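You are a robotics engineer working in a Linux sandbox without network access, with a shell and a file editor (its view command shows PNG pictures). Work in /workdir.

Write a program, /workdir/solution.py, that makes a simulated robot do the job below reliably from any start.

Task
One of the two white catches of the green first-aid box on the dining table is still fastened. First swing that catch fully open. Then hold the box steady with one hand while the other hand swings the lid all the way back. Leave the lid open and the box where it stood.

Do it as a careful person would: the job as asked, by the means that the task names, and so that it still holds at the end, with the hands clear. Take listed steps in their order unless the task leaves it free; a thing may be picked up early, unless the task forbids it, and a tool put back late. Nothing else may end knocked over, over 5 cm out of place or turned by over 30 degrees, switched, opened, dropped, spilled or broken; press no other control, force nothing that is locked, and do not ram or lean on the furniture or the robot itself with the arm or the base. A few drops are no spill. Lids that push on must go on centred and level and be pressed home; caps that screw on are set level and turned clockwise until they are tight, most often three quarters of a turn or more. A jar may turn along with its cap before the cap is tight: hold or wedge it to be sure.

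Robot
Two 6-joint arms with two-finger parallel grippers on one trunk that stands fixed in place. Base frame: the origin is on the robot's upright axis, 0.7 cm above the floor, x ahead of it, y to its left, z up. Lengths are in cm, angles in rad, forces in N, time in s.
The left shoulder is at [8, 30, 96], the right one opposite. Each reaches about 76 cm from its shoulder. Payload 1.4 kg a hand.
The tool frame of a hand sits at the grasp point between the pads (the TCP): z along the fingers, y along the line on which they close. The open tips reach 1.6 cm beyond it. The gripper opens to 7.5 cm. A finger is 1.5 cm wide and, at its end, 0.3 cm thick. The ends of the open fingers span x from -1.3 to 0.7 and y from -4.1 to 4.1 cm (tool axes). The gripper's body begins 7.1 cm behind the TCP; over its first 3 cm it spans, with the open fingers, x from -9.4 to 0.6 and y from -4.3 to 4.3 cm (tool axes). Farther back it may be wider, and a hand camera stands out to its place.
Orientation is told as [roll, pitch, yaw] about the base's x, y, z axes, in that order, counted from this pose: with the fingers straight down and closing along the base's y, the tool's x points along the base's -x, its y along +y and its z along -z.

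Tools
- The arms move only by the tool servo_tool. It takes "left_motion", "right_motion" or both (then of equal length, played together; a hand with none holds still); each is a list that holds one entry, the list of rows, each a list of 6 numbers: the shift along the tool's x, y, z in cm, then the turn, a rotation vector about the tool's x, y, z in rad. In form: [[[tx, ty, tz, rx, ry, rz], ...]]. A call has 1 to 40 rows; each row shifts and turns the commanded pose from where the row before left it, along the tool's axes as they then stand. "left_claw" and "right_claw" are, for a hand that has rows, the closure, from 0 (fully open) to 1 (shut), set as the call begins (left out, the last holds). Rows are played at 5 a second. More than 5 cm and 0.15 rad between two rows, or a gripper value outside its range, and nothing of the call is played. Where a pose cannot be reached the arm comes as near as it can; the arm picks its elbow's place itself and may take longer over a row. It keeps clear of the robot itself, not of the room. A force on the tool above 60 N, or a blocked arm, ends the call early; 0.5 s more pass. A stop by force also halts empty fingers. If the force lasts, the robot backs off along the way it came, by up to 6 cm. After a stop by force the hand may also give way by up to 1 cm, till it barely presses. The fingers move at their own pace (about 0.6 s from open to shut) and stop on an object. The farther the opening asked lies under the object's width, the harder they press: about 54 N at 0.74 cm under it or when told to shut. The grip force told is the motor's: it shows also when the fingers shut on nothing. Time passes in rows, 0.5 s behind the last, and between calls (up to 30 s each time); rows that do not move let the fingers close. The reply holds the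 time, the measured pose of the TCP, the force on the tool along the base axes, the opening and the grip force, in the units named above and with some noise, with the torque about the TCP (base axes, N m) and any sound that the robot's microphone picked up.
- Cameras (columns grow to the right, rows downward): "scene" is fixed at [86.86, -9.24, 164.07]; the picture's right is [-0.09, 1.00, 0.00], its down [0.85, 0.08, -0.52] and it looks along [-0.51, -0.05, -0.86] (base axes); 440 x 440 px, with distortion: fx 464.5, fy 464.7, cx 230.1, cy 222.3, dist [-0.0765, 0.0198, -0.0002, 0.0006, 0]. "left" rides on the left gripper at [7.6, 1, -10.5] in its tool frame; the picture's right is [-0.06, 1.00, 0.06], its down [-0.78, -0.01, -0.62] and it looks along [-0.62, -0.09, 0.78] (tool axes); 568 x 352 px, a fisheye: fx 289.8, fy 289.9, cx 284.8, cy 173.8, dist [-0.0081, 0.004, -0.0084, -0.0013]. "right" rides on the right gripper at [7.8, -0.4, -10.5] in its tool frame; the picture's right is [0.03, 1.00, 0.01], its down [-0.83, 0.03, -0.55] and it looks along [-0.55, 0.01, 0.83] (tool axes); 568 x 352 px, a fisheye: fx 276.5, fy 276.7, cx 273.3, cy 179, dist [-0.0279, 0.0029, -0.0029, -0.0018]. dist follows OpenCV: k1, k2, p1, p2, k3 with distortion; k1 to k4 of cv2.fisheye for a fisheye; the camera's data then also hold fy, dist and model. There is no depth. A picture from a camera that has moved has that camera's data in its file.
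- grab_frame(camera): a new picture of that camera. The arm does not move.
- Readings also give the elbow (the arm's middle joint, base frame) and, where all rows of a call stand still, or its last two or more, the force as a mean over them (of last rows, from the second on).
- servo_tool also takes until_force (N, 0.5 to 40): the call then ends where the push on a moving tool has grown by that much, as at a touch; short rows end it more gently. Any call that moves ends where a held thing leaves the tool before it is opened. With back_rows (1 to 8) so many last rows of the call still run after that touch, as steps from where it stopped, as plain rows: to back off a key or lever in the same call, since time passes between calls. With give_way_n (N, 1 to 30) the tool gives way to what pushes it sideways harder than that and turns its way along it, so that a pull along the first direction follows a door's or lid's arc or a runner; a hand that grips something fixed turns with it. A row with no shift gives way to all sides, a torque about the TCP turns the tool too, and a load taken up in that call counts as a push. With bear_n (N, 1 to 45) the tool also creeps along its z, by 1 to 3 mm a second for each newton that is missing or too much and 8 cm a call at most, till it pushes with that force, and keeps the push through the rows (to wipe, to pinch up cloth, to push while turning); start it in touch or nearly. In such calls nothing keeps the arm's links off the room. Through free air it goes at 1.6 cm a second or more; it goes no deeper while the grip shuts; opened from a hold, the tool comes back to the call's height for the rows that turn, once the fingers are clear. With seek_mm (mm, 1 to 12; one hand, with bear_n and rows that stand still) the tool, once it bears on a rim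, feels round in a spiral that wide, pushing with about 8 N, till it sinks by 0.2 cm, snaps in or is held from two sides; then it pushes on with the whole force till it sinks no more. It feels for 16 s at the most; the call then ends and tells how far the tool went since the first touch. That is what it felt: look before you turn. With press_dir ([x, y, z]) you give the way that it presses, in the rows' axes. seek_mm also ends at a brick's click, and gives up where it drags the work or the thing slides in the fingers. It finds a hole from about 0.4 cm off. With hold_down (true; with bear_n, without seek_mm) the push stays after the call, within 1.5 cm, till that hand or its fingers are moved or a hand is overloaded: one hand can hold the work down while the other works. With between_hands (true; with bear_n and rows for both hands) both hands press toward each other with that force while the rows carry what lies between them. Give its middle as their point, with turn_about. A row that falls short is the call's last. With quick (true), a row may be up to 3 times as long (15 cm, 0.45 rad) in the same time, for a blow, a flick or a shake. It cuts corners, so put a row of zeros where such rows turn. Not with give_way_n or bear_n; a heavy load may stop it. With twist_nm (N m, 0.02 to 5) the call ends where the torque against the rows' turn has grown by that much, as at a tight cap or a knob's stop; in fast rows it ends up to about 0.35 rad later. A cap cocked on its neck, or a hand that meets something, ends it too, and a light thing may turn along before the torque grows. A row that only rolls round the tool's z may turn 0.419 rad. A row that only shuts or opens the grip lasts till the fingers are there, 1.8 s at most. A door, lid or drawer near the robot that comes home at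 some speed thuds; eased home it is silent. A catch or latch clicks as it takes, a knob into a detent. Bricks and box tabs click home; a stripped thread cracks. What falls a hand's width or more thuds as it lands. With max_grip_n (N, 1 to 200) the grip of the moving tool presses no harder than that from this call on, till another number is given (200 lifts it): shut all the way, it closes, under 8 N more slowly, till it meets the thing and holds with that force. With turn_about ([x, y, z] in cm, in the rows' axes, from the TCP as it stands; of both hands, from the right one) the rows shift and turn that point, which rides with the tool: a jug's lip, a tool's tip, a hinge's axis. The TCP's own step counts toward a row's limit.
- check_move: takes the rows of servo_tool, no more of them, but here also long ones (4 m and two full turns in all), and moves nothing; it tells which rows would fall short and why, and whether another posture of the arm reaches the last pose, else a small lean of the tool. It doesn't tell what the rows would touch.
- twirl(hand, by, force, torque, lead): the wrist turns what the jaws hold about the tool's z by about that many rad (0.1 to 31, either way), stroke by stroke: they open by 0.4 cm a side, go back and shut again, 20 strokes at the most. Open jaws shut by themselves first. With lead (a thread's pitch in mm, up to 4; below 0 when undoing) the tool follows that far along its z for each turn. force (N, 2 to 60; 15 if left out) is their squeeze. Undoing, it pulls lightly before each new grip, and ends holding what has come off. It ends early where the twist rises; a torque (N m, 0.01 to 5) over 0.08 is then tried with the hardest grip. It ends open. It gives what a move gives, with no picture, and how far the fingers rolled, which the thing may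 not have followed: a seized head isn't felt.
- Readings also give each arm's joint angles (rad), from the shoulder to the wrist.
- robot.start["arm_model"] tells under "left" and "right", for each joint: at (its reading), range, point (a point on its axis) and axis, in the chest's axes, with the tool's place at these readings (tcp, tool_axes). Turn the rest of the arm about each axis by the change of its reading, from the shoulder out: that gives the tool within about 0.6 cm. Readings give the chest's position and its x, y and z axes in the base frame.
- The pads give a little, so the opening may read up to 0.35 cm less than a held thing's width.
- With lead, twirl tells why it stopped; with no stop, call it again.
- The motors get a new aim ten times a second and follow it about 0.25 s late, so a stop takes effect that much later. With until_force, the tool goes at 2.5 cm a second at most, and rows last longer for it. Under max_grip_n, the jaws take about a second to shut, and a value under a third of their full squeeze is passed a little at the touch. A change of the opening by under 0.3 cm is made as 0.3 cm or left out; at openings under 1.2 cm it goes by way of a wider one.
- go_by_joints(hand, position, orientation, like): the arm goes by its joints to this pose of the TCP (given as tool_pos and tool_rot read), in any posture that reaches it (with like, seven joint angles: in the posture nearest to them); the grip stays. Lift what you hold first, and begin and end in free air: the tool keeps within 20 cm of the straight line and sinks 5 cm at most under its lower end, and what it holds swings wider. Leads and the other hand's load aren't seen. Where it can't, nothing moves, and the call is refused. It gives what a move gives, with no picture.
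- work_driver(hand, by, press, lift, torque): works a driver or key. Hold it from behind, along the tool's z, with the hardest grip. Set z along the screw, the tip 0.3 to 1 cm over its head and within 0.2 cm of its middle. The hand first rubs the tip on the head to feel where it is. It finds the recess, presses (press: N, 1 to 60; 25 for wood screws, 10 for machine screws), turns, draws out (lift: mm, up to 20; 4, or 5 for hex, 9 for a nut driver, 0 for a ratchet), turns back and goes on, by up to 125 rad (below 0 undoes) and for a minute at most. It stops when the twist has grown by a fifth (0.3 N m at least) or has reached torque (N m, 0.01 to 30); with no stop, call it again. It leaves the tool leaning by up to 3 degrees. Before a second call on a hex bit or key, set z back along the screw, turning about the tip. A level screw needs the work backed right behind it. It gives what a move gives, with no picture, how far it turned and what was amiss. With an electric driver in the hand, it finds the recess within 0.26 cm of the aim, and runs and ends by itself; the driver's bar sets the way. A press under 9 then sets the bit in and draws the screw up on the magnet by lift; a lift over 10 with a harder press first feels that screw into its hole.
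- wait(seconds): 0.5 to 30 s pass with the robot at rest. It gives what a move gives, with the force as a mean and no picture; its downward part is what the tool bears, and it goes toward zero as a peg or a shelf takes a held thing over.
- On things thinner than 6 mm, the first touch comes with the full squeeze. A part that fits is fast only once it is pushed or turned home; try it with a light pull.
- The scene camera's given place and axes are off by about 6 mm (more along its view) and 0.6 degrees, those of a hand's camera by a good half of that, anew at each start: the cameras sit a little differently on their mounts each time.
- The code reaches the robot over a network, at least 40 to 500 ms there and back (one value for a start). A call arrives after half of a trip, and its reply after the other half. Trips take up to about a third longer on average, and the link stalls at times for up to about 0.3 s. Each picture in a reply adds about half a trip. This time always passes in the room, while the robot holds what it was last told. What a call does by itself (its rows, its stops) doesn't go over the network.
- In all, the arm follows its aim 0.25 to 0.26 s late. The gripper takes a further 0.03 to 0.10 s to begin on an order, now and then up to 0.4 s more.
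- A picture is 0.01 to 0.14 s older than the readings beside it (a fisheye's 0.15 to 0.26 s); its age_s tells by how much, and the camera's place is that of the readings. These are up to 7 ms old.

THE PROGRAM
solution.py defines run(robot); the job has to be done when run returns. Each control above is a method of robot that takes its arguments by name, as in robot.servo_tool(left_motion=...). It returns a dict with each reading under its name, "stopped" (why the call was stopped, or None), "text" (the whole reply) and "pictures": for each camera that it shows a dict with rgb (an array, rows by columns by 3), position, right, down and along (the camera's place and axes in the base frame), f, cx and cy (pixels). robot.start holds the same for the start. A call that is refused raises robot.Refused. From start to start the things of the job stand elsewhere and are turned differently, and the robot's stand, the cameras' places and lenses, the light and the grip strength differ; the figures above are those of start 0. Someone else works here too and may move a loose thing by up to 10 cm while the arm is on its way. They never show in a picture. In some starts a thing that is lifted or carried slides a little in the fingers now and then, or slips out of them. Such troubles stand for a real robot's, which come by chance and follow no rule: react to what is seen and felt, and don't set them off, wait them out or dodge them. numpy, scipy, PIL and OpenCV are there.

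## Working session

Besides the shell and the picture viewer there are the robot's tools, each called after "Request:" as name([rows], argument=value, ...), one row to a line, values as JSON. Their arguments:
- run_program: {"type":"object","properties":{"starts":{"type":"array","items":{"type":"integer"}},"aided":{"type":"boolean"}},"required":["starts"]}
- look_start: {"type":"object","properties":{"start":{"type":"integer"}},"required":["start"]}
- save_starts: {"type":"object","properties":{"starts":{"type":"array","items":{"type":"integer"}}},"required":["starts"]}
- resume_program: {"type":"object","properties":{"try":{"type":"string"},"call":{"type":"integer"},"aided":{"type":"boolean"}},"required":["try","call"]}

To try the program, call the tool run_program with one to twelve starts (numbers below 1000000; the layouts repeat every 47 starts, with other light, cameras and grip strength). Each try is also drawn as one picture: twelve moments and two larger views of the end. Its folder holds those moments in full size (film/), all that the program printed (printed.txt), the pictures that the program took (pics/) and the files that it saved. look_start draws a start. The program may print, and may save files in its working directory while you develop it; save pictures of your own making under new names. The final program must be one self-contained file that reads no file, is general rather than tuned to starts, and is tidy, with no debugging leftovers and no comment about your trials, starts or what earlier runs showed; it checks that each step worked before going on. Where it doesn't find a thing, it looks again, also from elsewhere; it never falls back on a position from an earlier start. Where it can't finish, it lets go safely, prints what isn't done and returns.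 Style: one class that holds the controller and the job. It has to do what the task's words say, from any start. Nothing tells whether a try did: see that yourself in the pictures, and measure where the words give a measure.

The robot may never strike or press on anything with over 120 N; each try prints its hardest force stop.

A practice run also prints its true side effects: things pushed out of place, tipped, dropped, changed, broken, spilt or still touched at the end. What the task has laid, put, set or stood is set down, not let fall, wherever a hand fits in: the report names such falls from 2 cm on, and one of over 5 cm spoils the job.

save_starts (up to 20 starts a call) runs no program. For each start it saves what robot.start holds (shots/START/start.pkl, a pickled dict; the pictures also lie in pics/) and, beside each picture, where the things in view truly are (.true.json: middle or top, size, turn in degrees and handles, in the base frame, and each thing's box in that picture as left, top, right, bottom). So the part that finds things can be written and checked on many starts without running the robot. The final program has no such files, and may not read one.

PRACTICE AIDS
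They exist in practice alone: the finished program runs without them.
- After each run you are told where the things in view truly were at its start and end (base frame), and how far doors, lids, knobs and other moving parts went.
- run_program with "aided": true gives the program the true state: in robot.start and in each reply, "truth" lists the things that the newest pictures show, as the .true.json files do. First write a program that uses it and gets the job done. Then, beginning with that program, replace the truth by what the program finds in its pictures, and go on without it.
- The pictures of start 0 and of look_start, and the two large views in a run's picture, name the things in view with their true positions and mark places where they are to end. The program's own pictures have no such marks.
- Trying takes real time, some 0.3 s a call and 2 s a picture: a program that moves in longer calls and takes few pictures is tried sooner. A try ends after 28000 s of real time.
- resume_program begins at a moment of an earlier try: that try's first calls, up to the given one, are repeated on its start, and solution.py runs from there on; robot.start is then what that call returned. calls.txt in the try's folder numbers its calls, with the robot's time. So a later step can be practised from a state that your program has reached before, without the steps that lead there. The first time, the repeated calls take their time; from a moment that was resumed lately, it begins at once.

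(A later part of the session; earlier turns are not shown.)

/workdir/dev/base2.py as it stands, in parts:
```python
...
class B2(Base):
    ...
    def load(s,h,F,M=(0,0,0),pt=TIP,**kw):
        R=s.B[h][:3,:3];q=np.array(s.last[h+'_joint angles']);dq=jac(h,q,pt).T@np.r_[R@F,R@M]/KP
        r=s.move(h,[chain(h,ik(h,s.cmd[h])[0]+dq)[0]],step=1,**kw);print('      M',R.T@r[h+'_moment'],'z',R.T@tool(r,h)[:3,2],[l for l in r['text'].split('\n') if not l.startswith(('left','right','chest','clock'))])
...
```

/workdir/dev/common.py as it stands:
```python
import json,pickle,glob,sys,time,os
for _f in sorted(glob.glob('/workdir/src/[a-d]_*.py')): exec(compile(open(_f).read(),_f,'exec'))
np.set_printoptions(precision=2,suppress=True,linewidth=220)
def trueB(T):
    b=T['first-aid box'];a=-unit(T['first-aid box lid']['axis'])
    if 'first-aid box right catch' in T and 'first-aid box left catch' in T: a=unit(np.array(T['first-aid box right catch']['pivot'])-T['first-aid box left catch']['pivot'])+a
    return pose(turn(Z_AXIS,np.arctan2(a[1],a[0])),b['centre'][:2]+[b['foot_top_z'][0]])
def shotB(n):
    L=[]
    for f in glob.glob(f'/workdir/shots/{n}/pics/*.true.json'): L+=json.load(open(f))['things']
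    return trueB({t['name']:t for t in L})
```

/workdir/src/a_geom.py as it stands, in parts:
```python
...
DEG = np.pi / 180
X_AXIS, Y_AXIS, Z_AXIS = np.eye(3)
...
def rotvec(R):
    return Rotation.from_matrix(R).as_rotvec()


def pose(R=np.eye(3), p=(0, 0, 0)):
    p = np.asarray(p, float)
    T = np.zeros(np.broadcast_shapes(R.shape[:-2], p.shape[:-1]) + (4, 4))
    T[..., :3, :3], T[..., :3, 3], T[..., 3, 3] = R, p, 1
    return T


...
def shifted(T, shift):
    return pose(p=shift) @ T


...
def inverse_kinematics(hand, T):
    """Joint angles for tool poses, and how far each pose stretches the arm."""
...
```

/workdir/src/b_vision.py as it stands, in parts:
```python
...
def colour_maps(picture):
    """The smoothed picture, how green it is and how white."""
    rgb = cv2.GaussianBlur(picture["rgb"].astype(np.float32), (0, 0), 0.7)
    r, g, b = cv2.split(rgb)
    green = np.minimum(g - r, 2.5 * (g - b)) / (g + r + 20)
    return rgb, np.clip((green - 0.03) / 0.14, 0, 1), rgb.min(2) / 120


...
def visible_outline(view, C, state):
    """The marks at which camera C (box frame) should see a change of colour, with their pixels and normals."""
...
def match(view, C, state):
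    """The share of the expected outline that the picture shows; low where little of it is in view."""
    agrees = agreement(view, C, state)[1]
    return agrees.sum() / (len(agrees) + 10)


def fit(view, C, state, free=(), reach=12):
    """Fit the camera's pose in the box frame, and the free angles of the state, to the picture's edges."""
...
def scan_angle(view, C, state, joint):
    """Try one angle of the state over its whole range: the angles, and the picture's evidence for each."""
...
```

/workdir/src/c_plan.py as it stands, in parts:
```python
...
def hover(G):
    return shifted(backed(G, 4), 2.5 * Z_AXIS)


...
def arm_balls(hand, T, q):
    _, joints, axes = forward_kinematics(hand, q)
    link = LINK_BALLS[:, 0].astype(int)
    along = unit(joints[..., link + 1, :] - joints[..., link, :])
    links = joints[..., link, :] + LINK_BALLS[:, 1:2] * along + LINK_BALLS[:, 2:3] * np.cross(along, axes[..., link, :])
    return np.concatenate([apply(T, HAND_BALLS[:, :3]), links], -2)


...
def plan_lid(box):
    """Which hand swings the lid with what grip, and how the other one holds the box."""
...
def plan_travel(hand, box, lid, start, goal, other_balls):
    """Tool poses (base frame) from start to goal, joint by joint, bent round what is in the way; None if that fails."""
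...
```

Request:
run_program(starts=[6,28,9,19,18], aided=true)

```text
start 6: the program ran to its end; ended at 189 s after 100 calls; force stops 0; side effects: none; picture: runs/030_start6/film.png
truly, at the start (base frame, cm): first-aid box left catch middle [43.1, 6.9, 81.8], turned to 0.0 degrees (shut 0.0, open 90.0); first-aid box middle [54.8, 9.7, 77.8], turned -35.0 degrees; first-aid box lid middle [54.7, 9.6, 82.0], turned to -0.0 degrees (shut 0.0, open 100.0); first-aid box right catch middle [54.7, -4.4, 79.0], turned to 90.0 degrees (shut 0.0, open 90.0); apple middle [68.7, 34.8, 78.9], turned 179.0 degrees; plaster pack middle [61.4, 8.8, 75.9], turned -32.0 degrees; fruit bowl middle [73.1, 34.7, 77.9], turned 179.0 degrees; apple middle [75.2, 30.9, 78.9], turned -121.0 degrees; lemon middle [75.4, 38.5, 78.5], turned -61.0 degrees
truly, at the end (base frame, cm): first-aid box left catch middle [41.4, 4.1, 79.0], turned to 90.0 degrees (shut 0.0, open 90.0); first-aid box middle [54.7, 9.0, 77.8], turned -35.0 degrees; first-aid box lid middle [60.7, 17.4, 90.1], turned to 97.5 degrees (shut 0.0, open 100.0); bandage roll middle [49.9, 17.8, 77.2]; saline bottle flap middle [44.5, 11.1, 80.0], turned to -0.0 degrees (shut 0.0, open 130.0); saline bottle middle [44.6, 11.3, 77.2], turned -36.0 degrees; bandage roll middle [53.6, 15.2, 77.2]; saline bottle flap middle [47.2, 9.2, 80.0], turned to -0.0 degrees (shut 0.0, open 130.0); saline bottle middle [47.3, 9.3, 77.2], turned -36.0 degrees; apple middle [68.7, 34.8, 78.9], turned 179.0 degrees; saline bottle flap middle [49.9, 7.3, 80.0], turned to -0.0 degrees (shut 0.0, open 130.0); saline bottle middle [50.0, 7.4, 77.2], turned -35.0 degrees; battery charger middle [37.2, 77.9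, 82.8], turned -41.0 degrees; first-aid box right catch middle [54.5, -5.1, 79.0], turned to 90.0 degrees (shut 0.0, open 90.0); fruit bowl middle [73.1, 34.7, 77.9], turned 179.0 degrees; lemon middle [75.4, 38.5, 78.5], turned -61.0 degrees
truly, parts that move: first-aid box left catch turns from 0 (shut) to 90 (open) degrees: 0 at the start, 0 to 90 on the way, 90 at the end; first-aid box lid turns from 0 (shut) to 100 (open) degrees: -0 at the start, -0 to 100 on the way, 97.5 at the end; first-aid box right catch turns from 0 (shut) to 90 (open) degrees: 90 at the start, 90 to 90 on the way, 90 at the end; saline bottle flap turns from 0 (shut) to 130 (open) degrees: -0 at the start, -0 to -0 on the way, -0 at the end; saline bottle flap turns from 0 (shut) to 130 (open) degrees: -0 at the start, -0 to -0 on the way, -0 at the end; saline bottle flap turns from 0 (shut) to 130 (open) degrees: -0 at the start, -0 to -0 on the way, -0 at the end; saline bottle flap turns from 0 (shut) to 130 (open) degrees: -0 at the start, -0 to -0 on the way, -0 at the end; saline bottle flap turns from 0 (shut) to 130 (open) degrees: -0 at the start, -0 to -0 on the way, -0 at the end
Done: the catch and the lid are open.
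END ang [90.0, 90.0, 97.5] box [ 0.3 -0.6  0. ] 0 0 maxd 5.7 {}

start 28: the program ran to its end; ended at 287 s after 142 calls; force stops 0; side effects: none; picture: runs/030_start28/film.png
truly, at the start (base frame, cm): first-aid box left catch middle [57.6, -16.2, 82.3], turned to 0.0 degrees (shut 0.0, open 90.0); first-aid box middle [57.4, -4.2, 78.3], turned 43.0 degrees; first-aid box lid middle [57.4, -4.2, 82.6], turned to -0.0 degrees (shut 0.0, open 100.0); bandage roll middle [47.8, -7.2, 77.8]; bandage roll middle [51.1, -4.1, 77.8]; right charger bay spring contact middle [46.7, 65.2, 84.1], slid to -0.0 (shut 0.0, open 0.3); plaster pack middle [59.7, 2.1, 76.6], turned 46.0 degrees; battery charger middle [46.3, 68.9, 83.3], turned -49.0 degrees; first-aid box right catch middle [71.2, -7.2, 79.5], turned to 90.0 degrees (shut 0.0, open 90.0); apple middle [76.6, 12.5, 79.4], turned 149.0 degrees; apple middle [80.6, 19.0, 79.4], turned 89.0 degrees; draughts piece middle [81.2, -26.1, 76.5], turned 131.0 degrees; draughts piece middle [81.2, -20.9, 76.5], turned 131.0 degrees
truly, at the end (base frame, cm): first-aid box left catch middle [57.1, -16.5, 79.5], turned to 90.0 degrees (shut 0.0, open 90.0); first-aid box middle [56.3, -2.4, 78.3], turned 38.0 degrees; first-aid box lid middle [49.6, 6.1, 90.6], turned to 100.0 degrees (shut 0.0, open 100.0); battery charger middle [46.3, 68.9, 83.3], turned -49.0 degrees; saline bottle flap middle [51.3, -11.5, 80.6], turned to -0.0 degrees (shut 0.0, open 130.0); saline bottle middle [51.2, -11.4, 77.8], turned 38.0 degrees; saline bottle flap middle [53.9, -9.5, 80.6], turned to -0.0 degrees (shut 0.0, open 130.0); saline bottle middle [53.8, -9.3, 77.8], turned 38.0 degrees; bandage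 roll middle [46.4, -4.5, 77.8]; saline bottle flap middle [56.5, -7.4, 80.6], turned to -0.0 degrees (shut 0.0, open 130.0); saline bottle middle [56.4, -7.3, 77.8], turned 38.0 degrees; bandage roll middle [50.0, -1.6, 77.8]
truly, parts that move: first-aid box left catch turns from 0 (shut) to 90 (open) degrees: 0 at the start, 0 to 90 on the way, 90 at the end; first-aid box lid turns from 0 (shut) to 100 (open) degrees: -0 at the start, -0 to 100 on the way, 100 at the end; right charger bay spring contact slides from 0 (shut) to 3 (open) mm: -0 at the start, -0 to -0 on the way, -0 at the end; first-aid box right catch turns from 0 (shut) to 90 (open) degrees: 90 at the start, 90 to 90 on the way, 90 at the end; saline bottle flap turns from 0 (shut) to 130 (open) degrees: -0 at the start, -0 to -0 on the way, -0 at the end; saline bottle flap turns from 0 (shut) to 130 (open) degrees: -0 at the start, -0 to -0 on the way, -0 at the end; saline bottle flap turns from 0 (shut) to 130 (open) degrees: -0 at the start, -0 to -0 on the way, -0 at the end; saline bottle flap turns from 0 (shut) to 130 (open) degrees: -0 at the start, -0 to -0 on the way, -0 at the end
Letting go to look again: there is no free way for the left arm.
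Letting go to look again: there is no free way for the left arm.
Done: the catch and the lid are open.
END ang [90.0, 90.0, 100.0] box [0.4 2.1 0. ] -5 0 maxd 2.1 {'take_tab': 3}

start 9: the program ran to its end; ended at 164 s after 80 calls; force stops 0; side effects: none; picture: runs/030_start9/film.png
truly, at the start (base frame, cm): first-aid box left catch middle [57.6, -24.1, 82.2], turned to 0.0 degrees (shut 0.0, open 90.0); first-aid box middle [56.8, -12.2, 78.2], turned 46.0 degrees; first-aid box lid middle [56.9, -12.2, 82.5], turned to -0.0 degrees (shut 0.0, open 100.0); bandage roll middle [47.4, -15.6, 77.7]; bandage roll middle [50.6, -12.3, 77.7]; apple middle [70.5, 23.7, 79.3], turned -170.0 degrees; gauze pack middle [64.1, -10.9, 75.8], turned 44.0 degrees; first-aid box right catch middle [70.7, -14.6, 79.4], turned to 90.0 degrees (shut 0.0, open 90.0); right charger bay spring contact middle [43.0, 66.2, 84.0], slid to -0.0 (shut 0.0, open 0.3); fruit bowl middle [74.8, 24.5, 78.3], turned -170.0 degrees; lemon middle [76.3, 28.6, 78.9], turned -50.0 degrees; apple middle [77.6, 21.1, 79.3], turned -110.0 degrees; battery charger middle [42.5, 69.8, 83.2], turned -48.0 degrees; draughts piece middle [80.2, -24.1, 76.4], turned 132.0 degrees; draughts piece middle [80.1, -18.9, 76.4], turned 132.0 degrees
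truly, at the end (base frame, cm): first-aid box left catch middle [59.6, -25.9, 79.4], turned to 90.0 degrees (shut 0.0, open 90.0); first-aid box middle [56.8, -12.1, 78.2], turned 46.0 degrees; first-aid box lid middle [49.1, -4.6, 90.5], turned to 100.0 degrees (shut 0.0, open 100.0); saline bottle flap middle [53.2, -21.8, 80.4], turned to -0.0 degrees (shut 0.0, open 130.0); saline bottle middle [53.1, -21.7, 77.7], turned 46.0 degrees; bandage roll middle [47.4, -15.5, 77.7]; saline bottle flap middle [55.5, -19.4, 80.4], turned to -0.0 degrees (shut 0.0, open 130.0); saline bottle middle [55.4, -19.3, 77.7], turned 46.0 degrees; saline bottle flap middle [57.8, -17.1, 80.4], turned to -0.0 degrees (shut 0.0, open 130.0); bandage roll middle [50.6, -12.2, 77.7]; saline bottle middle [57.7, -17.0, 77.7], turned 46.0 degrees; apple middle [70.5, 23.7, 79.3], turned -170.0 degrees
truly, parts that move: first-aid box left catch turns from 0 (shut) to 90 (open) degrees: 0 at the start, 0 to 90 on the way, 90 at the end; first-aid box lid turns from 0 (shut) to 100 (open) degrees: -0 at the start, -0 to 100 on the way, 100 at the end; first-aid box right catch turns from 0 (shut) to 90 (open) degrees: 90 at the start, 90 to 90 on the way, 90 at the end; right charger bay spring contact slides from 0 (shut) to 3 (open) mm: -0 at the start, -0 to -0 on the way, -0 at the end; saline bottle flap turns from 0 (shut) to 130 (open) degrees: -0 at the start, -0 to -0 on the way, -0 at the end; saline bottle flap turns from 0 (shut) to 130 (open) degrees: -0 at the start, -0 to -0 on the way, -0 at the end; saline bottle flap turns from 0 (shut) to 130 (open) degrees: -0 at the start, -0 to -0 on the way, -0 at the end; saline bottle flap turns from 0 (shut) to 130 (open) degrees: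 -0 at the start, -0 to -0 on the way, -0 at the end
Done: the catch and the lid are open.
END ang [90.0, 90.0, 100.0] box [0.1 0.1 0. ] 0 0 maxd 0.1 {}

start 19: the program ran to its end; ended at 240 s after 110 calls; force stops 0; side effects: none; picture: runs/030_start19/film.png
truly, at the start (base frame, cm): first-aid box left catch middle [62.5, 14.7, 82.6], turned to 0.0 degrees (shut 0.0, open 90.0); first-aid box middle [51.2, 10.7, 78.6], turned 151.0 degrees; first-aid box lid middle [51.2, 10.8, 82.9], turned to -0.0 degrees (shut 0.0, open 100.0); first-aid box right catch middle [49.8, 24.8, 79.8], turned to 90.0 degrees (shut 0.0, open 90.0); plaster pack middle [44.5, 11.0, 76.8], turned 154.0 degrees; apple middle [67.6, 28.7, 79.7], turned 140.0 degrees; fruit bowl middle [71.7, 30.2, 78.7], turned 80.0 degrees; apple middle [72.5, 34.6, 79.7], turned 80.0 degrees; lemon middle [75.1, 27.4, 79.3], turned -160.0 degrees
truly, at the end (base frame, cm): first-aid box left catch middle [64.9, 16.7, 79.8], turned to 90.0 degrees (shut 0.0, open 90.0); first-aid box middle [52.1, 10.7, 78.6], turned 149.0 degrees; first-aid box lid middle [46.6, 1.5, 90.9], turned to 100.0 degrees (shut 0.0, open 100.0); first-aid box right catch middle [51.1, 24.9, 79.8], turned to 90.0 degrees (shut 0.0, open 90.0); gauze pack middle [49.1, 17.5, 76.1], turned 147.0 degrees; plaster pack middle [45.4, 11.2, 76.8], turned 152.0 degrees; saline bottle flap middle [56.7, 12.9, 81.6], turned to -0.0 degrees (shut 0.0, open 130.0); apple middle [67.6, 28.7, 79.7], turned 140.0 degrees; saline bottle flap middle [59.6, 11.2, 81.6], turned to -0.0 degrees (shut 0.0, open 130.0); apple middle [72.5, 34.6, 79.7], turned 80.0 degrees; battery charger middle [41.1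, 77.5, 83.6], turned -44.0 degrees; fruit bowl middle [71.7, 30.2, 78.7], turned 80.0 degrees; saline bottle flap middle [62.4, 9.5, 81.6], turned to -0.0 degrees (shut 0.0, open 130.0); bandage roll middle [53.7, 4.7, 78.0]; lemon middle [75.1, 27.4, 79.3], turned -160.0 degrees
truly, parts that move: first-aid box left catch turns from 0 (shut) to 90 (open) degrees: 0 at the start, 0 to 90 on the way, 90 at the end; first-aid box lid turns from 0 (shut) to 100 (open) degrees: -0 at the start, -0 to 100 on the way, 100 at the end; first-aid box right catch turns from 0 (shut) to 90 (open) degrees: 90 at the start, 90 to 90 on the way, 90 at the end; saline bottle flap turns from 0 (shut) to 130 (open) degrees: -0 at the start, -0 to -0 on the way, -0 at the end; saline bottle flap turns from 0 (shut) to 130 (open) degrees: -0 at the start, -0 to -0 on the way, -0 at the end; saline bottle flap turns from 0 (shut) to 130 (open) degrees: -0 at the start, -0 to -0 on the way, -0 at the end; saline bottle flap turns from 0 (shut) to 130 (open) degrees: -0 at the start, -0 to -0 on the way, -0 at the end; saline bottle flap turns from 0 (shut) to 130 (open) degrees: -0 at the start, -0 to -0 on the way, -0 at the end
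Done: the catch and the lid are open.
END ang [90.0, 90.0, 100.0] box [-0.8 -0.4  0. ] -2 0 maxd 1.1 {}

start 18: the program ran to its end; ended at 361 s after 199 calls; force stops 0; side effects: none; picture: runs/030_start18/film.png
truly, at the start (base frame, cm): first-aid box left catch middle [67.5, 1.8, 82.3], turned to 0.0 degrees (shut 0.0, open 90.0); first-aid box middle [57.9, -5.3, 78.4], turned 168.0 degrees; first-aid box lid middle [57.9, -5.2, 82.6], turned to -0.0 degrees (shut 0.0, open 100.0); first-aid box right catch middle [52.4, 7.8, 79.5], turned to 90.0 degrees (shut 0.0, open 90.0); plaster pack middle [51.4, -7.0, 76.5], turned 171.0 degrees; right charger bay spring contact middle [50.9, 62.9, 84.1], slid to -0.0 (shut 0.0, open 0.3); battery charger middle [50.6, 66.5, 83.4], turned -50.0 degrees; rechargeable battery middle [39.8, 73.3, 83.0], turned -50.0 degrees
truly, at the end (base frame, cm): first-aid box left catch middle [68.1, 4.4, 82.3], turned to 0.0 degrees (shut 0.0, open 90.0); first-aid box middle [59.2, -3.6, 78.4], turned 174.0 degrees; first-aid box lid middle [59.2, -3.5, 82.6], turned to -0.0 degrees (shut 0.0, open 100.0); battery charger middle [50.6, 66.5, 83.4], turned -50.0 degrees; first-aid box right catch middle [52.5, 8.9, 79.5], turned to 90.0 degrees (shut 0.0, open 90.0); rechargeable battery middle [39.8, 73.3, 83.0], turned -50.0 degrees; rechargeable battery middle [38.5, 74.8, 83.0], turned -50.0 degrees; rechargeable battery middle [37.3, 76.4, 83.0], turned -50.0 degrees; battery tray middle [36.7, 77.0, 82.6], turned -50.0 degrees; rechargeable battery middle [36.0, 77.9, 83.0], turned -50.0 degrees; rechargeable battery middle [34.7, 79.5, 83.0], turned -50.0 degrees
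truly, parts that move: first-aid box left catch turns from 0 (shut) to 90 (open) degrees: 0 at the start, 0 to 0.1 on the way, 0 at the end; first-aid box lid turns from 0 (shut) to 100 (open) degrees: -0 at the start, -0 to -0 on the way, -0 at the end; first-aid box right catch turns from 0 (shut) to 90 (open) degrees: 90 at the start, 90 to 90 on the way, 90 at the end; right charger bay spring contact slides from 0 (shut) to 3 (open) mm: -0 at the start, -0 to -0 on the way, -0 at the end; corn flake dispenser knob turns from 0 (shut) to 360 (open) degrees: -0 at the start, -0 to -0 on the way, -0 at the end
149 stopped in row 3 (right hand): the arm was blocked (hand on something outside); the commanded pose is now the measured one
Letting go to look again: stopped in row 3 (right hand): the arm was blocked (hand on something outside); the commanded pose is now the measured one.
Letting go to look again: the left camera does not see the box where it should be.
Letting go to look again: the left camera does not see the box where it should be.
Letting go to look again: the left camera does not see the box where it should be.
Letting go to look again: the left camera does not see the box where it should be.
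Letting go to look again: the left camera does not see the box where it should be.
Letting go to look again: the left camera does not see the box where it should be.
Letting go to look again: the left camera does not see the box where it should be.
Letting go to look again: the left camera does not see the box where it should be.
Not done: the catch is not fully open; the lid is not all the way back.
END ang [0.0, 90.0, -0.0] box [-0.9 -1.9  0. ] 6 0 maxd 2.1 {'pry_catch': 4}
```

```bash
cd /workdir && dev/L 030_start6 52 100 | cut -c1-160 | grep -v "^PLAN pry"
```

```text
PLAN lid right slide 4.1 spot [0. -8.8 6.3] z [0. 0.87 -0.5] x [1. 0. 0.] spin [120. 0. 0.] tip [0. -6.93 9.55] hold [-12. -6. 5.85] z [0.7 0.17 -0.7] crack 13
 52 93.8 l [-15.43 -6.59 11.28] dq [7 0 1 5 10 0] F [0 1 2] w 7.46 0N lid[-0.0] 
 TRK 14 True 0.95 [0.03 0.1] 0.0 lid 0.0
 LOC 15 l 0.94 170 [-15.89 -6.37 12.56] jump [-0.42 0.17 1.28] err [-0.6 0.9 1.9] [2.9 -2.3 -2.] 
 55 95.9 l [-15.93 -6.39 12.49] dq [6 -1 0 5 9 0] F [0 2 1] w 0.0 37N lid[-0.0] 
 56 98.3 l [-13.48 -5.97 5.73] dq [7 2 -8 5 10 -1] F [-2 1 2] w 0.0 37N lid[-0.0] 
 LOC 16 l 0.89 174 [-13.36 -6.01 5.67] jump [0.12 -0.04 -0.05] err [-0.6 0.8 1.9] [3. -2.5 -2.1] 
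 58 100.1 l [-12.74 -6.04 5.43] dq [7 6 -12 -1 8 7] F [-4 2 1] w 0.0 37N lid[-0.0] box [0.1 0.1 0.] 0 0
 TRK 17 True 0.95 [0.14 0.12] 0.2 lid 0.0
 LOC 18 r 0.94 155 a -0.5 off [-0.19 -0.05] jump [0.05 0.02 -0.] err [-0.6 1.3 1.7] [1.4 0.9 -3.] 
carry_lid right 0.3192695167294343 0.10471975511965978
 61 107.0 r a 11.6 off [-0.27 -0.1] dq [4 -22 -12 -31 -3 3] F [0 -1 -3] w 7.49 0N lid[8.8] box [0.3 0.6 0.] 1 0
 61 107.0 l [-12.64 -6.01 5.22] dq [6 0 -6 -12 6 6] F [-2 2 3] w 0.0 37N lid[8.8] box [0.3 0.6 0.] 1 0
 TRK 19 True 0.94 [0.34 0.59] 0.3 lid 8.5
 LOC 20 r 0.94 178 a 10.9 off [-0.55 -0.59] jump [-0.06 -0.11 -0.14] err [-0.7 1.2 1.5] [1.4 0.9 -3.] [90. 90. 8.5]
 64 111.2 r a 17.7 off [-0.17 -0.17] dq [5 -19 -18 -22 -3 -1] F [0 -1 -3] w 7.49 0N lid[14.6] box [0.5 1.3 0.] 1 0
 64 111.2 l [-12.52 -6.39 5.32] dq [6 0 0 -14 5 5] F [-2 1 3] w 0.0 37N lid[14.6] box [0.5 1.3 0.] 1 0
 TRK 21 True 0.93 [0.61 1.44] 0.8 lid 14.2
 LOC 22 r 0.92 187 a 16.9 off [-0.53 -0.95] jump [-0.02 -0.04 -0.05] err [-0.8 1.2 1.5] [1.5 0.8 -3.1] [90. 90. 14.2]
pinch_wall left
 67 113.0 l [-13.69 -6.42 7.43] dq [-2 -15 5 18 0 -3] F [2 -3 -4] w 0.0 37N lid[14.6] box [0.5 1.3 0.] 1 0
 68 114.5 l [-13.88 -6.53 7.27] dq [-5 -14 7 1 -2 -5] F [1 0 -2] w 2.59 0N lid[14.6] box [0.5 1.3 0.] 1 0
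 69 115.5 l [-13.73 -6.27 7.52] dq [-5 -14 0 -1 0 -4] F [1 -1 -4] w 2.59 0N lid[14.6] box [0.5 1.3 0.] 1 0
 LOC 23 l 0.61 224 [-13.55 -6.21 7.16] jump [0.18 0.05 -0.35] err [-0.4 0.8 1.5] [3. -1.3 -2.2] [90. 90. 14.2]
 71 117.6 l [-11.92 -5.95 5.67] dq [6 0 -5 0 10 0] F [-2 2 2] w 2.59 0N lid[14.6] box [0.5 1.3 0.] 1 0
 LOC 24 l 0.75 176 [-12. -5.82 5.88] jump [-0.08 0.13 0.2] err [-0.4 0.9 1.7] [3.1 -1.6 -2.2] [90. 90. 14.2]
 73 120.0 l [-11.95 -5.78 5.85] dq [6 -1 -1 -5 8 1] F [-2 2 4] w 1.4 13N lid[14.6] box [0.6 1.4 0.] 1 0
 74 121.2 l [-11.95 -5.78 5.85] dq [6 -1 -1 -5 8 1] F [-2 2 3] w 1.4 14N lid[14.6] box [0.6 1.4 0.] 1 0
carry_lid right 1.7976891295541595 0.06981317007977318
 75 128.6 r a 35.8 off [-0.04 -0.05] dq [5 -8 -18 -24 -1 -1] F [-2 -4 -2] w 7.49 0N lid[29.7] box [0.1 3.2 0.] 7 0
 TRK 25 True 0.89 [0.14 3.25] 6.1 lid 29.7
 LOC 26 r 0.77 181 a 33.1 off [-0.38 -1.62] jump [-0.19 0.06 0.1] err [-0.9 1.3 1.6] [1.4 1.1 -2.9] [90. 90. 29.7]
 78 136.7 r a 58.4 off [-0.35 -0.6] dq [2 18 -7 3 16 3] F [-6 -5 1] w 7.49 0N lid[50.6] box [-0.8 4.8 0.] 12 0
 TRK 27 True 0.88 [-0.57 4.97] 10.8 lid 50.6
 LOC 28 r 0.86 131 a 54.1 off [-0.17 -1.67] jump [-0.13 0.13 0.07] err [-1. 1.5 1.7] [1.1 1.6 -2.8] [90. 90. 50.6]
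 81 144.5 r a 78.4 off [0.87 -1.73] dq [10 27 3 31 5 13] F [-5 -6 2] w 7.49 0N lid[74.2] box [-0.7 4.7 0.] 12 0
 TRK 29 True 0.92 [-0.58 4.86] 11.4 lid 74.5
 LOC 30 r 0.93 153 a 77.9 off [0.95 -1.79] jump [0. -0.24 0.03] err [-1.1 1.3 1.7] [1.2 1.2 -3.1] [90. 90. 74.5]
 84 152.3 r a 100.2 off [0.83 -2.22] dq [13 27 19 24 -9 11] F [-3 -4 3] w 7.49 0N lid[97.3] box [-0.7 4.7 0.] 12 0
 TRK 31 True 0.95 [-0.68 4.82] 11.8 lid 96.2
 LOC 32 r 0.82 106 a 100.3 off [0.62 -1.77] jump [-0.37 -0.06 -0.44] err [-1.4 1.4 1.3] [1.4 0.3 -2.7] [90. 90. 96.2]
 87 155.8 r a 107.1 off [0.58 -2.25] dq [13 61 -39 74 5 7] F [-2 -3 4] w 7.46 0N lid[100.0] box [-0.5 5.6 0.3] 14 2
 TRK 33 True 0.94 [-0.39 6.02] 13.8 lid 100.0
 LOC 34 r 0.83 83 a 104.7 off [0.67 -1.93] jump [0.22 0.27 -0.14] err [-1.1 1.5 1.1] [1.7 0.8 -2.3] [90. 90. 100.]
withdraw right
 90 160.8 r [-0.64 6.53 32.32] dq [-2 -17 5 11 -1 -2] F [-2 1 -1] w 7.49 0N lid[97.5] box [-0.9 5.3 0.] 13 0
 92 170.8 r [-4.49 -58.54 19.94] dq [-6 -21 21 -8 4 11] F [5 0 1] w 7.49 0N lid[97.5] box [-0.9 5.3 0.] 13 0
put_back left
 TRK 35 True 0.95 [-0.81 5.27] 13.0 lid 96.4
 94 173.8 l [-13.31 -8.73 6.03] dq [10 -9 11 11 -36 -20] F [2 0 -2] w 1.4 8N lid[97.5] box [0.3 -0.6 0.] 0 0
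 TRK 36 True 0.96 [0.4 -0.63] -1.1 lid 97.6
withdraw left
 96 175.6 l [-12.23 -6.47 6.02] dq [7 -11 7 14 -8 -6] F [2 0 -1] w 2.97 0N lid[97.5] box [0.3 -0.6 0.] 0 0
 97 178.2 l [-14.99 -6.71 11.27] dq [0 -18 -2 16 2 1] F [0 -1 -3] w 2.97 0N lid[97.5] box [0.3 -0.6 0.] 0 0
 99 189.0 l [-34.04 12.77 21.25] dq [0 -3 0 3 12 2] F [-3 -2 -1] w 2.97 0N lid[97.5] box [0.3 -0.6 0.] 0 0
survey
 SURVEY [0.41 -0.63] -1.1 [90. 90. 97.5] lid[97.5] box [0.3 -0.6 0.] 0 0
```

```bash
cd /workdir && dev/L 030_start18 0 42 | cut -c1-150 | awk '!s[$0]++'; dev/K 030_start18 "^(!!|pry|draw|withdraw|let_go)| (14[5-9]|15[0-9]) " 150 | head -40
```

```text
survey
 SURVEY [0. -0.] -0.0  ang [0.0] 
PLAN pry right z [-0.71 -0.26 -0.66] y [0. -0.93 0.37] x [0.71 -0.26 -0.66]
 2 9.1 r [-5.44 -6.15 14.3] dq [5 10 0 -20 7 7] F [-6 -5 0] w 7.49 0N ang [0.0] 
 TRK 1 True 0.95 [0.01 0.01] 0.0 lid 0.0
 LOC 2 r 0.94 164 [-4.29 -6.59 13.84] jump [1.16 -0.44 -0.47] err [-1.1 0.6 -0.5] [-1.9 -2.8 -1.6] 
pry_catch right
 5 11.2 r [-4.55 -6.86 14.16] dq [4 9 1 -3 6 1] F [0 -1 2] w 0.0 46N ang [0.0] 
 6 13.2 r [-8.32 -6.92 10.44] dq [-6 29 -39 23 -14 0] F [-9 -4 0] w 0.0 45N ang [0.0] 
 7 14.3 r [-8.36 -7.01 9.8] dq [-7 16 -12 6 -10 0] F [-8 -3 0] w 0.0 45N ang [0.0] 
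 8 15.3 r [-8.6 -6.77 10.22] dq [-4 6 5 0 -7 0] F [1 1 0] w 0.0 45N ang [0.0] 
 9 16.3 r [-8.39 -6.83 9.96] dq [-2 2 11 -3 -7 -1] F [1 2 1] w 0.0 45N ang [0.0] 
 LOC 3 r 0.88 115 [-8.8 -6.87 9.59] jump [-0.4 -0.04 -0.36] err [-0.7 0.6 -0.9] [-1.9 -2.7 -1.8] 
 11 17.7 r [-8.25 -6.63 9.28] dq [4 -23 19 -6 2 0] F [4 1 0] w 0.0 45N ang [0.0] 
 12 19.1 r [-8.3 -6.89 10.22] dq [3 -21 10 -7 0 0] F [8 3 -1] w 0.0 45N ang [0.0] 
 LOC 4 r 0.89 127 [-8.4 -6.78 10.14] jump [-0.1 0.11 -0.08] err [-0.6 0.5 -1.] [-1.7 -2.5 -1.6] 
 14 20.9 r [-8.33 -7.27 9.21] dq [4 29 -32 21 7 5] F [2 0 2] w 0.0 45N ang [0.0] 
 LOC 5 r 0.88 118 [-8.23 -7.3 9.38] jump [0.1 -0.02 0.17] err [-0.7 0.5 -0.8] [-1.8 -2.7 -1.7] 
 16 22.1 r [-8.39 -7.27 9.08] dq [0 16 0 3 5 2] F [1 1 1] w 0.0 45N ang [0.0] 
 17 23.1 r [-8.44 -7.38 9.13] dq [0 5 16 -3 6 3] F [-3 -1 1] w 0.0 45N ang [0.0] 
 18 24.1 r [-8.45 -7.37 9.13] dq [0 0 17 2 6 2] F [0 0 0] w 0.0 44N ang [0.0] 
 LOC 6 r 0.90 111 [-8.46 -7.48 8.98] jump [-0.01 -0.1 -0.15] err [-0.7 0.6 -0.9] [-1.9 -2.6 -1.8] 
 20 25.5 r [-8.55 -7.25 8.94] dq [1 -9 2 13 7 -2] F [8 4 0] w 0.0 45N ang [0.0] 
 21 26.5 r [-8.28 -7.26 8.96] dq [1 -13 -2 16 4 -4] F [8 4 -1] w 0.0 44N ang [0.0] 
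 22 27.5 r [-8.29 -7.22 9.06] dq [1 -14 -5 10 5 -3] F [6 4 -1] w 0.0 45N ang [0.0] 
 23 28.5 r [-8.4 -7.33 9.79] dq [1 -10 6 -6 3 -2] F [2 1 0] w 0.0 44N ang [0.0] 
 24 29.7 r [-8.34 -7.23 9.26] dq [2 3 -9 -2 4 -3] F [-13 -7 0] w 0.0 45N ang [0.0] 
 LOC 7 r 0.91 115 [-8.25 -7.22 9.04] jump [0.08 0.01 -0.22] err [-0.8 0.6 -1.2] [-2.1 -2.7 -1.8] 
 26 30.9 r [-8.55 -7.65 9.51] dq [2 16 -7 -2 3 4] F [-7 -4 2] w 0.0 45N ang [0.0] 
 27 32.1 r [-8.5 -7.63 8.68] dq [3 9 4 2 3 2] F [4 1 2] w 0.0 45N ang [0.0] 
 28 33.0 r [-8.52 -7.55 8.67] dq [4 5 -7 25 6 1] F [-2 -2 0] w 0.0 45N ang [0.0] 
 29 34.6 r [-8.59 -7.48 8.42] dq [1 45 6 101 -4 -9] F [7 2 4] w 0.0 45N ang [0.0] 
 30 36.2 r [-8.37 -7.47 8.28] dq [3 80 32 143 -8 -13] F [7 4 8] w 0.0 45N ang [0.0] 
 31 38.6 r [-8.15 -7.43 7.82] dq [5 124 63 239 -24 -24] F [-3 -2 14] w 0.0 45N ang [0.0] 
 32 40.0 r [-8.3 -7.42 8.33] dq [4 116 98 213 -33 -22] F [-4 -2 15] w 2.14 0N ang [0.0] box [-0.1 -0.2 0.] 1 0
 33 42.4 r [-8.52 -7.47 8.83] dq [0 57 26 108 -9 -9] F [-6 -3 6] w 2.18 0N ang [0.0] box [-0.1 -0.2 0.] 1 0
 34 44.8 r [-8.72 -7.65 9.12] dq [-1 5 -11 21 -3 -1] F [-3 -2 -1] w 2.21 0N ang [0.0] box [-0.1 -0.2 0.] 1 0
 35 47.2 r [-5.32 -6.25 13.11] dq [5 -22 13 4 5 1] F [8 3 0] w 2.21 0N ang [0.0] box [-0.1 -0.2 0.] 1 0
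 36 48.8 r [-5.12 -6.11 12.97] dq [4 -19 8 -2 3 2] F [8 4 -1] w 7.49 0N ang [0.0] box [-0.1 -0.2 0.] 1 0
 LOC 8 r 0.94 160 [-4.81 -5.87 13.45] jump [0.32 0.24 0.48] err [-1.1 0.5 -0.7] [-1.6 -2.9 -1.4] 
 38 50.7 r [-4.7 -5.89 13.7] dq [2 -12 3 -4 1 2] F [5 2 0] w 0.0 41N ang [0.0] box [-0.1 -0.2 0.] 1 0
 39 52.9 r [-8.66 -7.01 10.75] dq [-1 13 0 -2 -2 -5] F [3 2 1] w 0.0 41N ang [0.0] box [-0.1 -0.2 0.] 1 0
 40 54.3 r [-8.27 -6.77 9.57] dq [-1 14 -8 6 -3 -6] F [2 0 1] w 0.0 41N ang [0.0] box [-0.1 -0.2 0.] 1 0
 41 55.5 r [-8.41 -6.91 10.16] dq [0 -4 29 -21 -2 -4] F [-13 -7 0] w 0.0 41N ang [0.0] box [-0.1 -0.2 0.] 1 0
 LOC 9 r 0.88 117 [-8.67 -7.01 9.88] jump [-0.25 -0.1 -0.28] err [-0.9 0.5 -1.] [-1.7 -2.7 -1.6] 
PLAN pry left z [-0.73 0.09 -0.67] y [-0.39 -0.87 0.31] x [0.56 -0.49 -0.67]
pry_catch right
pry_catch right
 73 90.7 r [-7.6 -8.64 8.1] dq [8 161 147 303 -52 -16] F [-3 -3 21] w 2.14 0N ang [0.0, 90.0, -0.0] box [-0.2 -0.5 0.] 1 0
pry_catch right
pry_catch right
 145 179.5 r [-8.44 -7.53 9.01] dq [3 -11 6 9 0 0] F [14 6 0] w 0.0 45N ang [0.0, 90.0, -0.0] box [-0.4 -0.9 0.] 3 0
 146 181.7 r [-8.18 -7.2 8.74] dq [1 30 57 41 -1 -6] F [0 0 5] w 0.0 45N ang [0.0, 90.0, -0.0] box [-0.4 -0.9 0.] 3 0
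 147 185.3 r [-7.41 -7.47 7.59] dq [33 184 92 322 -74 -18] F [2 -3 21] w 0.0 45N ang [0.1, 90.0, -0.0] box [-0.5 -0.9 0.] 3 0
 148 186.9 r [-7.6 -7.61 7.48] dq [39 191 112 337 -90 -20] F [2 -3 22] w 0.0 44N ang [0.1, 90.0, -0.0] box [-0.5 -1. 0.] 3 0
 149 188.8 r [-7.89 -10.32 9.75] dq [0 0 0 0 0 0] F [-9 -5 3] w 2.21 0N ang [0.0, 90.0, -0.0] box [-0.9 -1.9 0.] 6 0 stopped in row 3 (right hand): th
!! pry_catch stopped in row 3 (right hand): the arm was blocked (hand on something outside)
let_go
withdraw right
 150 191.8 r [-3.85 -7.89 11.7] dq [8 -51 48 -95 20 15] F [4 2 -3] w 2.21 0N ang [0.0, 90.0, -0.0] box [-0.9 -1.9 0.] 6 0
 151 199.8 r [17.09 38.49 20.05] dq [-4 13 7 -5 12 -11] F [5 0 1] w 2.21 0N ang [0.0, 90.0, -0.0] box [-0.9 -1.9 0.] 6 0
 153 207.9 l [-5.26 -7.93 14.45] dq [0 13 -6 -10 1 -7] F [-6 4 0] w 7.49 0N ang [0.0, 90.0, -0.0] box [-0.9 -1.9 0.] 6 0
let_go
withdraw left
 156 211.8 l [-2.38 -8.19 19.24] dq [2 -21 0 0 5 3] F [6 -4 -1] w 7.49 0N ang [0.0, 90.0, -0.0] box [-0.9 -1.9 0.] 6 0
 157 219.9 l [27.84 -39.47 20.27] dq [-2 -8 0 7 -9 4] F [4 1 1] w 7.49 0N ang [0.0, 90.0, -0.0] box [-0.9 -1.9 0.] 6 0
 159 228.1 l [-5.22 -8.05 14.54] dq [2 21 -19 -2 1 -1] F [-7 4 0] w 7.49 0N ang [0.0, 90.0, -0.0] box [-0.9 -1.9 0.] 6 0
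let_go
withdraw left
let_go
withdraw left
let_go
withdraw left
let_go
withdraw left
let_go
withdraw left
let_go
withdraw left
let_go
withdraw left
```

```bash
cd /workdir && cat dev/show.py; python3 - <<'EOF'
import pickle
L=pickle.load(open('runs/030_start18/log.pkl','rb'))
print([(i,l['cam'][0],l['n']) for i,l in enumerate(L) if 150<l['n']<163])
EOF
dev/K 030_start28 "^(!!|take|brace|PLAN lid|let_go|carry|press_w)|SURVEY|TRK" 190
```

```text
exec(open('/workdir/dev/common.py').read())
ims=[]
for a in sys.argv[1:]:
    r,i=a.split(':');e=pickle.load(open(f'/workdir/runs/{r}/log.pkl','rb'))[int(i)];v=e['view'];im=np.ascontiguousarray(v['rgb'][...,::-1])
    if 'C' in e:
        for p in visible_outline(v,e['C'],e['state'])[1]: cv2.circle(im,tuple(map(int,p.round())),1,(0,0,255),-1)
    cv2.putText(im,a,(3,14),0,.5,(0,255,255));ims.append(cv2.resize(im,(568,352)) if im.shape[0]!=352 else im)
while len(ims)%2: ims.append(0*ims[0])
cv2.imwrite('/workdir/pics/show.png',np.vstack([np.hstack(ims[i:i+2]) for i in range(0,len(ims),2)]))
[(24, 's', 152), (25, 's', 154), (26, 'l', 155), (27, 's', 158), (28, 's', 160), (29, 'l', 161)]
 SURVEY [0. 0.] 0.0 [0. 90. 0.] ang [0.0, 90.0, -0.0] box [0. 0. 0.] 0 0
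 TRK 1 True 0.94 [-0.01 0.01] -0.0 lid 0.0
 SURVEY [0.02 -0.02] 0.1 [90. 90. 0.] lid[-0.0] box [0. 0. 0.] 0 0
PLAN lid right slide 1.1 spot [0. -9.35 5.42] z [0.79 0. -0.62] x [-0. 1. -0.] spin [100. 0. 0.] tip [2.31 -9.35 8.38] hold [-11.5 0. 7.09] z [0.54 -0.64 -0.54] crack 32
take_tab right
 TRK 9 True 0.93 [0.01 -0.01] 0.1 lid 0.0
brace_box left
!! travel there is no free way for the left arm
!! brace_box there is no free way for the left arm
!! open_lid there is no free way for the left arm
let_go
carry_lid right -0.05235987755982989 0.06981317007977318
 SURVEY [0.09 -0.11] 0.5 [90. 90. 0.] lid[-0.0] box [0.1 -0.1 0.] 1 0
PLAN lid right slide 1.1 spot [0. -9.32 5.54] z [0.87 0. -0.5] x [0.17 0.94 0.3] spin [100. 0. 0.] tip [1.76 -10.6 8.59] hold [-11.5 2. 7.09] z [0.54 -0.64 -0.54] crack 42
take_tab right
 TRK 14 True 0.93 [0.09 -0.1] 0.5 lid 0.0
brace_box left
!! travel there is no free way for the left arm
!! brace_box there is no free way for the left arm
!! open_lid there is no free way for the left arm
let_go
carry_lid right -0.05235987755982989 0.06981317007977318
 SURVEY [-0. 0.] -0.0 [90. 90. 0.] lid[-0.0] box [0.3 1.2 0.] -2 0
PLAN lid right slide 1.4 spot [0. -9.33 5.64] z [0.85 0.15 -0.5] x [0.01 0.96 0.3] spin [100. 0. 0.] tip [1.96 -10.28 8.69] hold [-11.5 0. 7.09] z [0.54 -0.64 -0.54] crack 32
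take_tab right
 TRK 22 True 0.94 [0.01 0.01] -0.1 lid 0.0
brace_box left
 TRK 27 True 0.94 [0.02 0.] -0.1 lid 0.0
 TRK 31 True 0.94 [0.02 0.] -0.1 lid 0.0
carry_lid right 0.6520646543400597 0.10471975511965978
 TRK 33 True 0.93 [0.25 -0.04] 0.4 lid 17.7
 TRK 35 True 0.92 [0.69 -0.04] 1.5 lid 37.1
press_wall left
carry_lid right 1.7976891295541595 0.06981317007977318
 TRK 38 True 0.84 [0.69 -0.04] 1.5 lid 59.8
 TRK 40 True 0.88 [0.72 -0.02] 1.5 lid 82.1
 TRK 42 True 0.92 [0.74 -0.04] 1.5 lid 100.0
 SURVEY [0.15 0.91] -2.7 [90. 90. 100.] lid[100.0] box [0.4 2.1 0.] -5 0
```

```bash
cd /workdir && python3 dev/show.py 030_start18:26 030_start18:7; dev/L 030_start28 64 84 | cut -c1-150 | grep -v PLAN
```

```text
 64 125.7 r [1.87 -13. 8.84] dq [3 11 6 -2 8 3] F [1 0 1] w 7.5 0N lid[-0.0] box [0.1 -0.1 0.] 1 0
 65 126.8 r [1.84 -12.87 8.46] dq [2 8 8 3 5 1] F [-1 -1 2] w 7.5 0N lid[-0.0] box [0.1 -0.1 0.] 1 0
 LOC 17 r 0.82 99 [1.88 -12.9 8.48] jump [0.04 -0.02 0.02] err [-0.5 -0.2 0.2] [-0.7 -1.1 -3.] 
 67 128.5 r [1.72 -11.13 8.51] dq [9 -15 10 9 0 2] F [7 -1 -2] w 7.47 0N lid[-0.0] box [0.1 0.1 0.] 0 0
 68 129.8 r [1.8 -10.56 8.63] dq [9 -13 5 19 -11 1] F [4 -1 -1] w 7.47 0N lid[-0.0] box [0.2 0.4 0.] 0 0
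 LOC 18 r 0.85 93 [1.84 -11.01 8.53] jump [0.03 -0.44 -0.1] err [-0.2 -0.5 0.1] [-0.4 -0.4 -3.3] 
 70 131.1 r [1.83 -10.97 8.58] dq [11 -17 9 10 -2 1] F [6 -2 -2] w 7.5 0N lid[-0.0] box [0.2 0.5 0.] -1 0
 71 132.4 r [1.89 -10.56 8.51] dq [9 -22 14 15 -12 0] F [5 -1 -2] w 7.5 0N lid[-0.0] box [0.3 0.8 0.] -1 0
 72 133.4 r [1.71 -10.43 8.55] dq [6 -20 7 18 -15 -2] F [6 0 -4] w 7.5 0N lid[-0.0] box [0.3 0.9 0.] -2 0
 73 134.5 r [1.7 -10.43 8.53] dq [5 -17 3 12 -10 0] F [2 -1 -1] w 7.5 0N lid[-0.0] box [0.3 0.9 0.] -2 0
 74 135.5 r [1.72 -10.47 8.57] dq [3 -15 -2 13 -6 -4] F [1 -1 -2] w 7.5 0N lid[-0.0] box [0.3 0.9 0.] -2 0
 LOC 19 r 0.88 96 [1.93 -10.94 8.56] jump [0.21 -0.47 -0.01] err [0.3 -0.8 0.1] [0.1 0.8 -3.9] 
 76 136.9 r [1.81 -11.06 8.6] dq [9 -22 19 -1 4 7] F [6 0 -2] w 7.5 0N lid[-0.0] box [0.2 0.9 0.] -2 0
 77 138.1 r [1.71 -10.56 8.54] dq [8 -18 9 9 -11 4] F [5 -1 -2] w 7.5 0N lid[-0.0] box [0.2 1.3 0.] -3 0
 LOC 20 r 0.87 96 [1.93 -10.96 8.53] jump [0.22 -0.4 -0.01] err [0.8 -0.9 0.1] [0.4 1.7 -4.4] 
brace_box left
!! travel there is no free way for the left arm
!! brace_box there is no free way for the left arm
!! open_lid there is no free way for the left arm
let_go
withdraw left
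 79 141.4 l [12.69 46.93 25.38] dq [-6 14 -10 4 -4 -8] F [-4 -2 -3] w 7.5 0N lid[-0.0] box [0.2 1.3 0.] -3 0
 80 149.5 l [12.89 47.15 18.92] dq [3 -7 9 0 -2 1] F [3 2 1] w 7.5 0N lid[-0.0] box [0.2 1.3 0.] -3 0
carry_lid right -0.05235987755982989 0.06981317007977318
withdraw right
 81 153.1 r [-1.39 -13.77 12.94] dq [-6 -22 7 16 -9 -8] F [4 0 -1] w 7.5 0N lid[-0.0] box [0.3 1.2 0.] -2 0
 83 163.8 r [-40.7 -11.3 18.62] dq [1 -12 1 6 8 -5] F [4 -2 1] w 7.5 0N lid[-0.0] box [0.3 1.2 0.] -2 0
survey
 SURVEY [-0. 0.] -0.0  lid[-0.0] box [0.3 1.2 0.] -2 0
open_lid
take_tab right
```

View /workdir/pics/show.png

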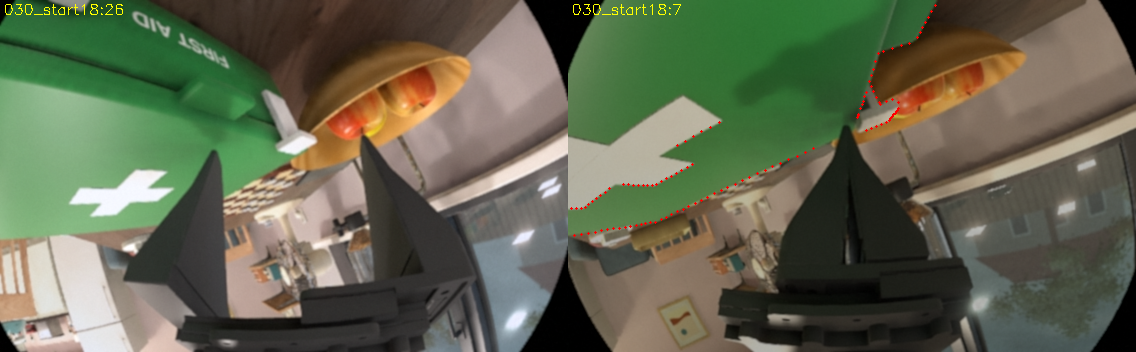

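```bash
cd /workdir && cat > /tmp/t.py <<'EOF'
exec(open('/workdir/dev/common.py').read())
L=pickle.load(open('runs/030_start18/log.pkl','rb'));e=L[26];v=dict(e['view']);v['maps']=colour_maps(v)
for reach, nudge in [(20, 0 * X_AXIS), (45, 0 * X_AXIS), *[(30, n) for n in 1.5 * np.r_[np.eye(3), -np.eye(3)]]]:
    C,st=fit(v,shifted(e['guess'],nudge),e['state0'],[],reach);print('%.2f'%match(v,C,st),end=' ')
    if reach==20: C0=C
print()
C=C0;a,ev=scan_angle(v,C,st,0);print(ev.round(1),(C@inv(e['mount']))[:3,3]-(e['guess']@inv(e['mount']))[:3,3],rotvec(e['guess'][:3,:3].T@C[:3,:3])/DEG)
im=np.ascontiguousarray(v['rgb'][...,::-1])
for p in visible_outline(v,C,st)[1]: cv2.circle(im,tuple(map(int,p.round())),1,(0,0,255),-1)
for p in visible_outline(v,e['guess'],st)[1]: cv2.circle(im,tuple(map(int,p.round())),1,(255,255,0),-1)
cv2.imwrite('pics/show.png',im)
L=pickle.load(open('runs/030_start28/log.pkl','rb'));e=[l for l in L if l['cam']=='right' and 40<l['n']<58][-1];print(e['n'])
def meas(r,h): return pose(Rotation.from_euler("xyz", r[h+"_tool_rot"]).as_matrix() @ np.diag([-1.0, 1, -1]),r[h+'_tool_pos'])
B=e['box'];sw,g,ho,h=plan_lid(L[8]['box']);T=meas(e['read'],sw);ob=arm_balls(sw,T,inverse_kinematics(sw,T)[0])
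ts=travel_shortfalls;K=[]
def travel_shortfalls(*a):
    r=ts(*a);K.append(r);return r
print(plan_travel(ho,B,0,meas(e['read'],ho),B@hover(h.brace),ob) is not None)
print(K[-1][0].T.round(1))
EOF
python3 /tmp/t.py
```

```text
0.06 0.07 0.06 0.06 0.10 0.06 0.05 0.06 
[-10.5 -22.2 -23.6 -22.  -18.8 -19.2 -23.2 -22.4 -20.  -16.8 -14.4 -13.6 -12.4 -11.6  -8.8  -8.4] [-0.25  0.38 -0.36] [-2.01  0.55  5.01]
53
False
[[0.  0.  0.  0.  0.  0.  0.  0.  0.  0.  0.  0.  0.  0.  0.  0.  0.  0.  0.  0.  0.  0.  0.  0.  0.  0.  0.  0.  0.  0.  0.  0.  4.3]
 [0.  0.  0.  0.  0.  0.  0.  0.  0.  0.  0.  0.  0.  0.  0.  0.  0.  0.  0.  0.  0.  0.  0.  0.  0.  0.  0.  0.  0.  0.  0.  0.  0.2]
 [0.  0.  0.  0.  0.  0.  0.  0.  0.  0.  0.  0.  0.  0.  0.  0.  0.  0.  0.  0.  0.  0.  0.  0.  0.  0.  0.  0.  0.  0.  0.  0.  0. ]
 [0.  0.  0.  0.  0.  0.  0.  0.  0.  0.  0.  0.  0.  0.  0.  0.  0.  0.  0.  0.  0.  0.  0.  0.  0.  0.  0.  0.  0.  0.  0.5 3.3 2. ]
 [0.  0.  0.  0.  0.  0.  0.  0.  0.  0.  0.  0.  0.  0.  0.  0.  0.  0.  0.  0.  0.  0.  0.  0.  0.  0.  0.  0.  0.  0.  0.  0.  0. ]]
```

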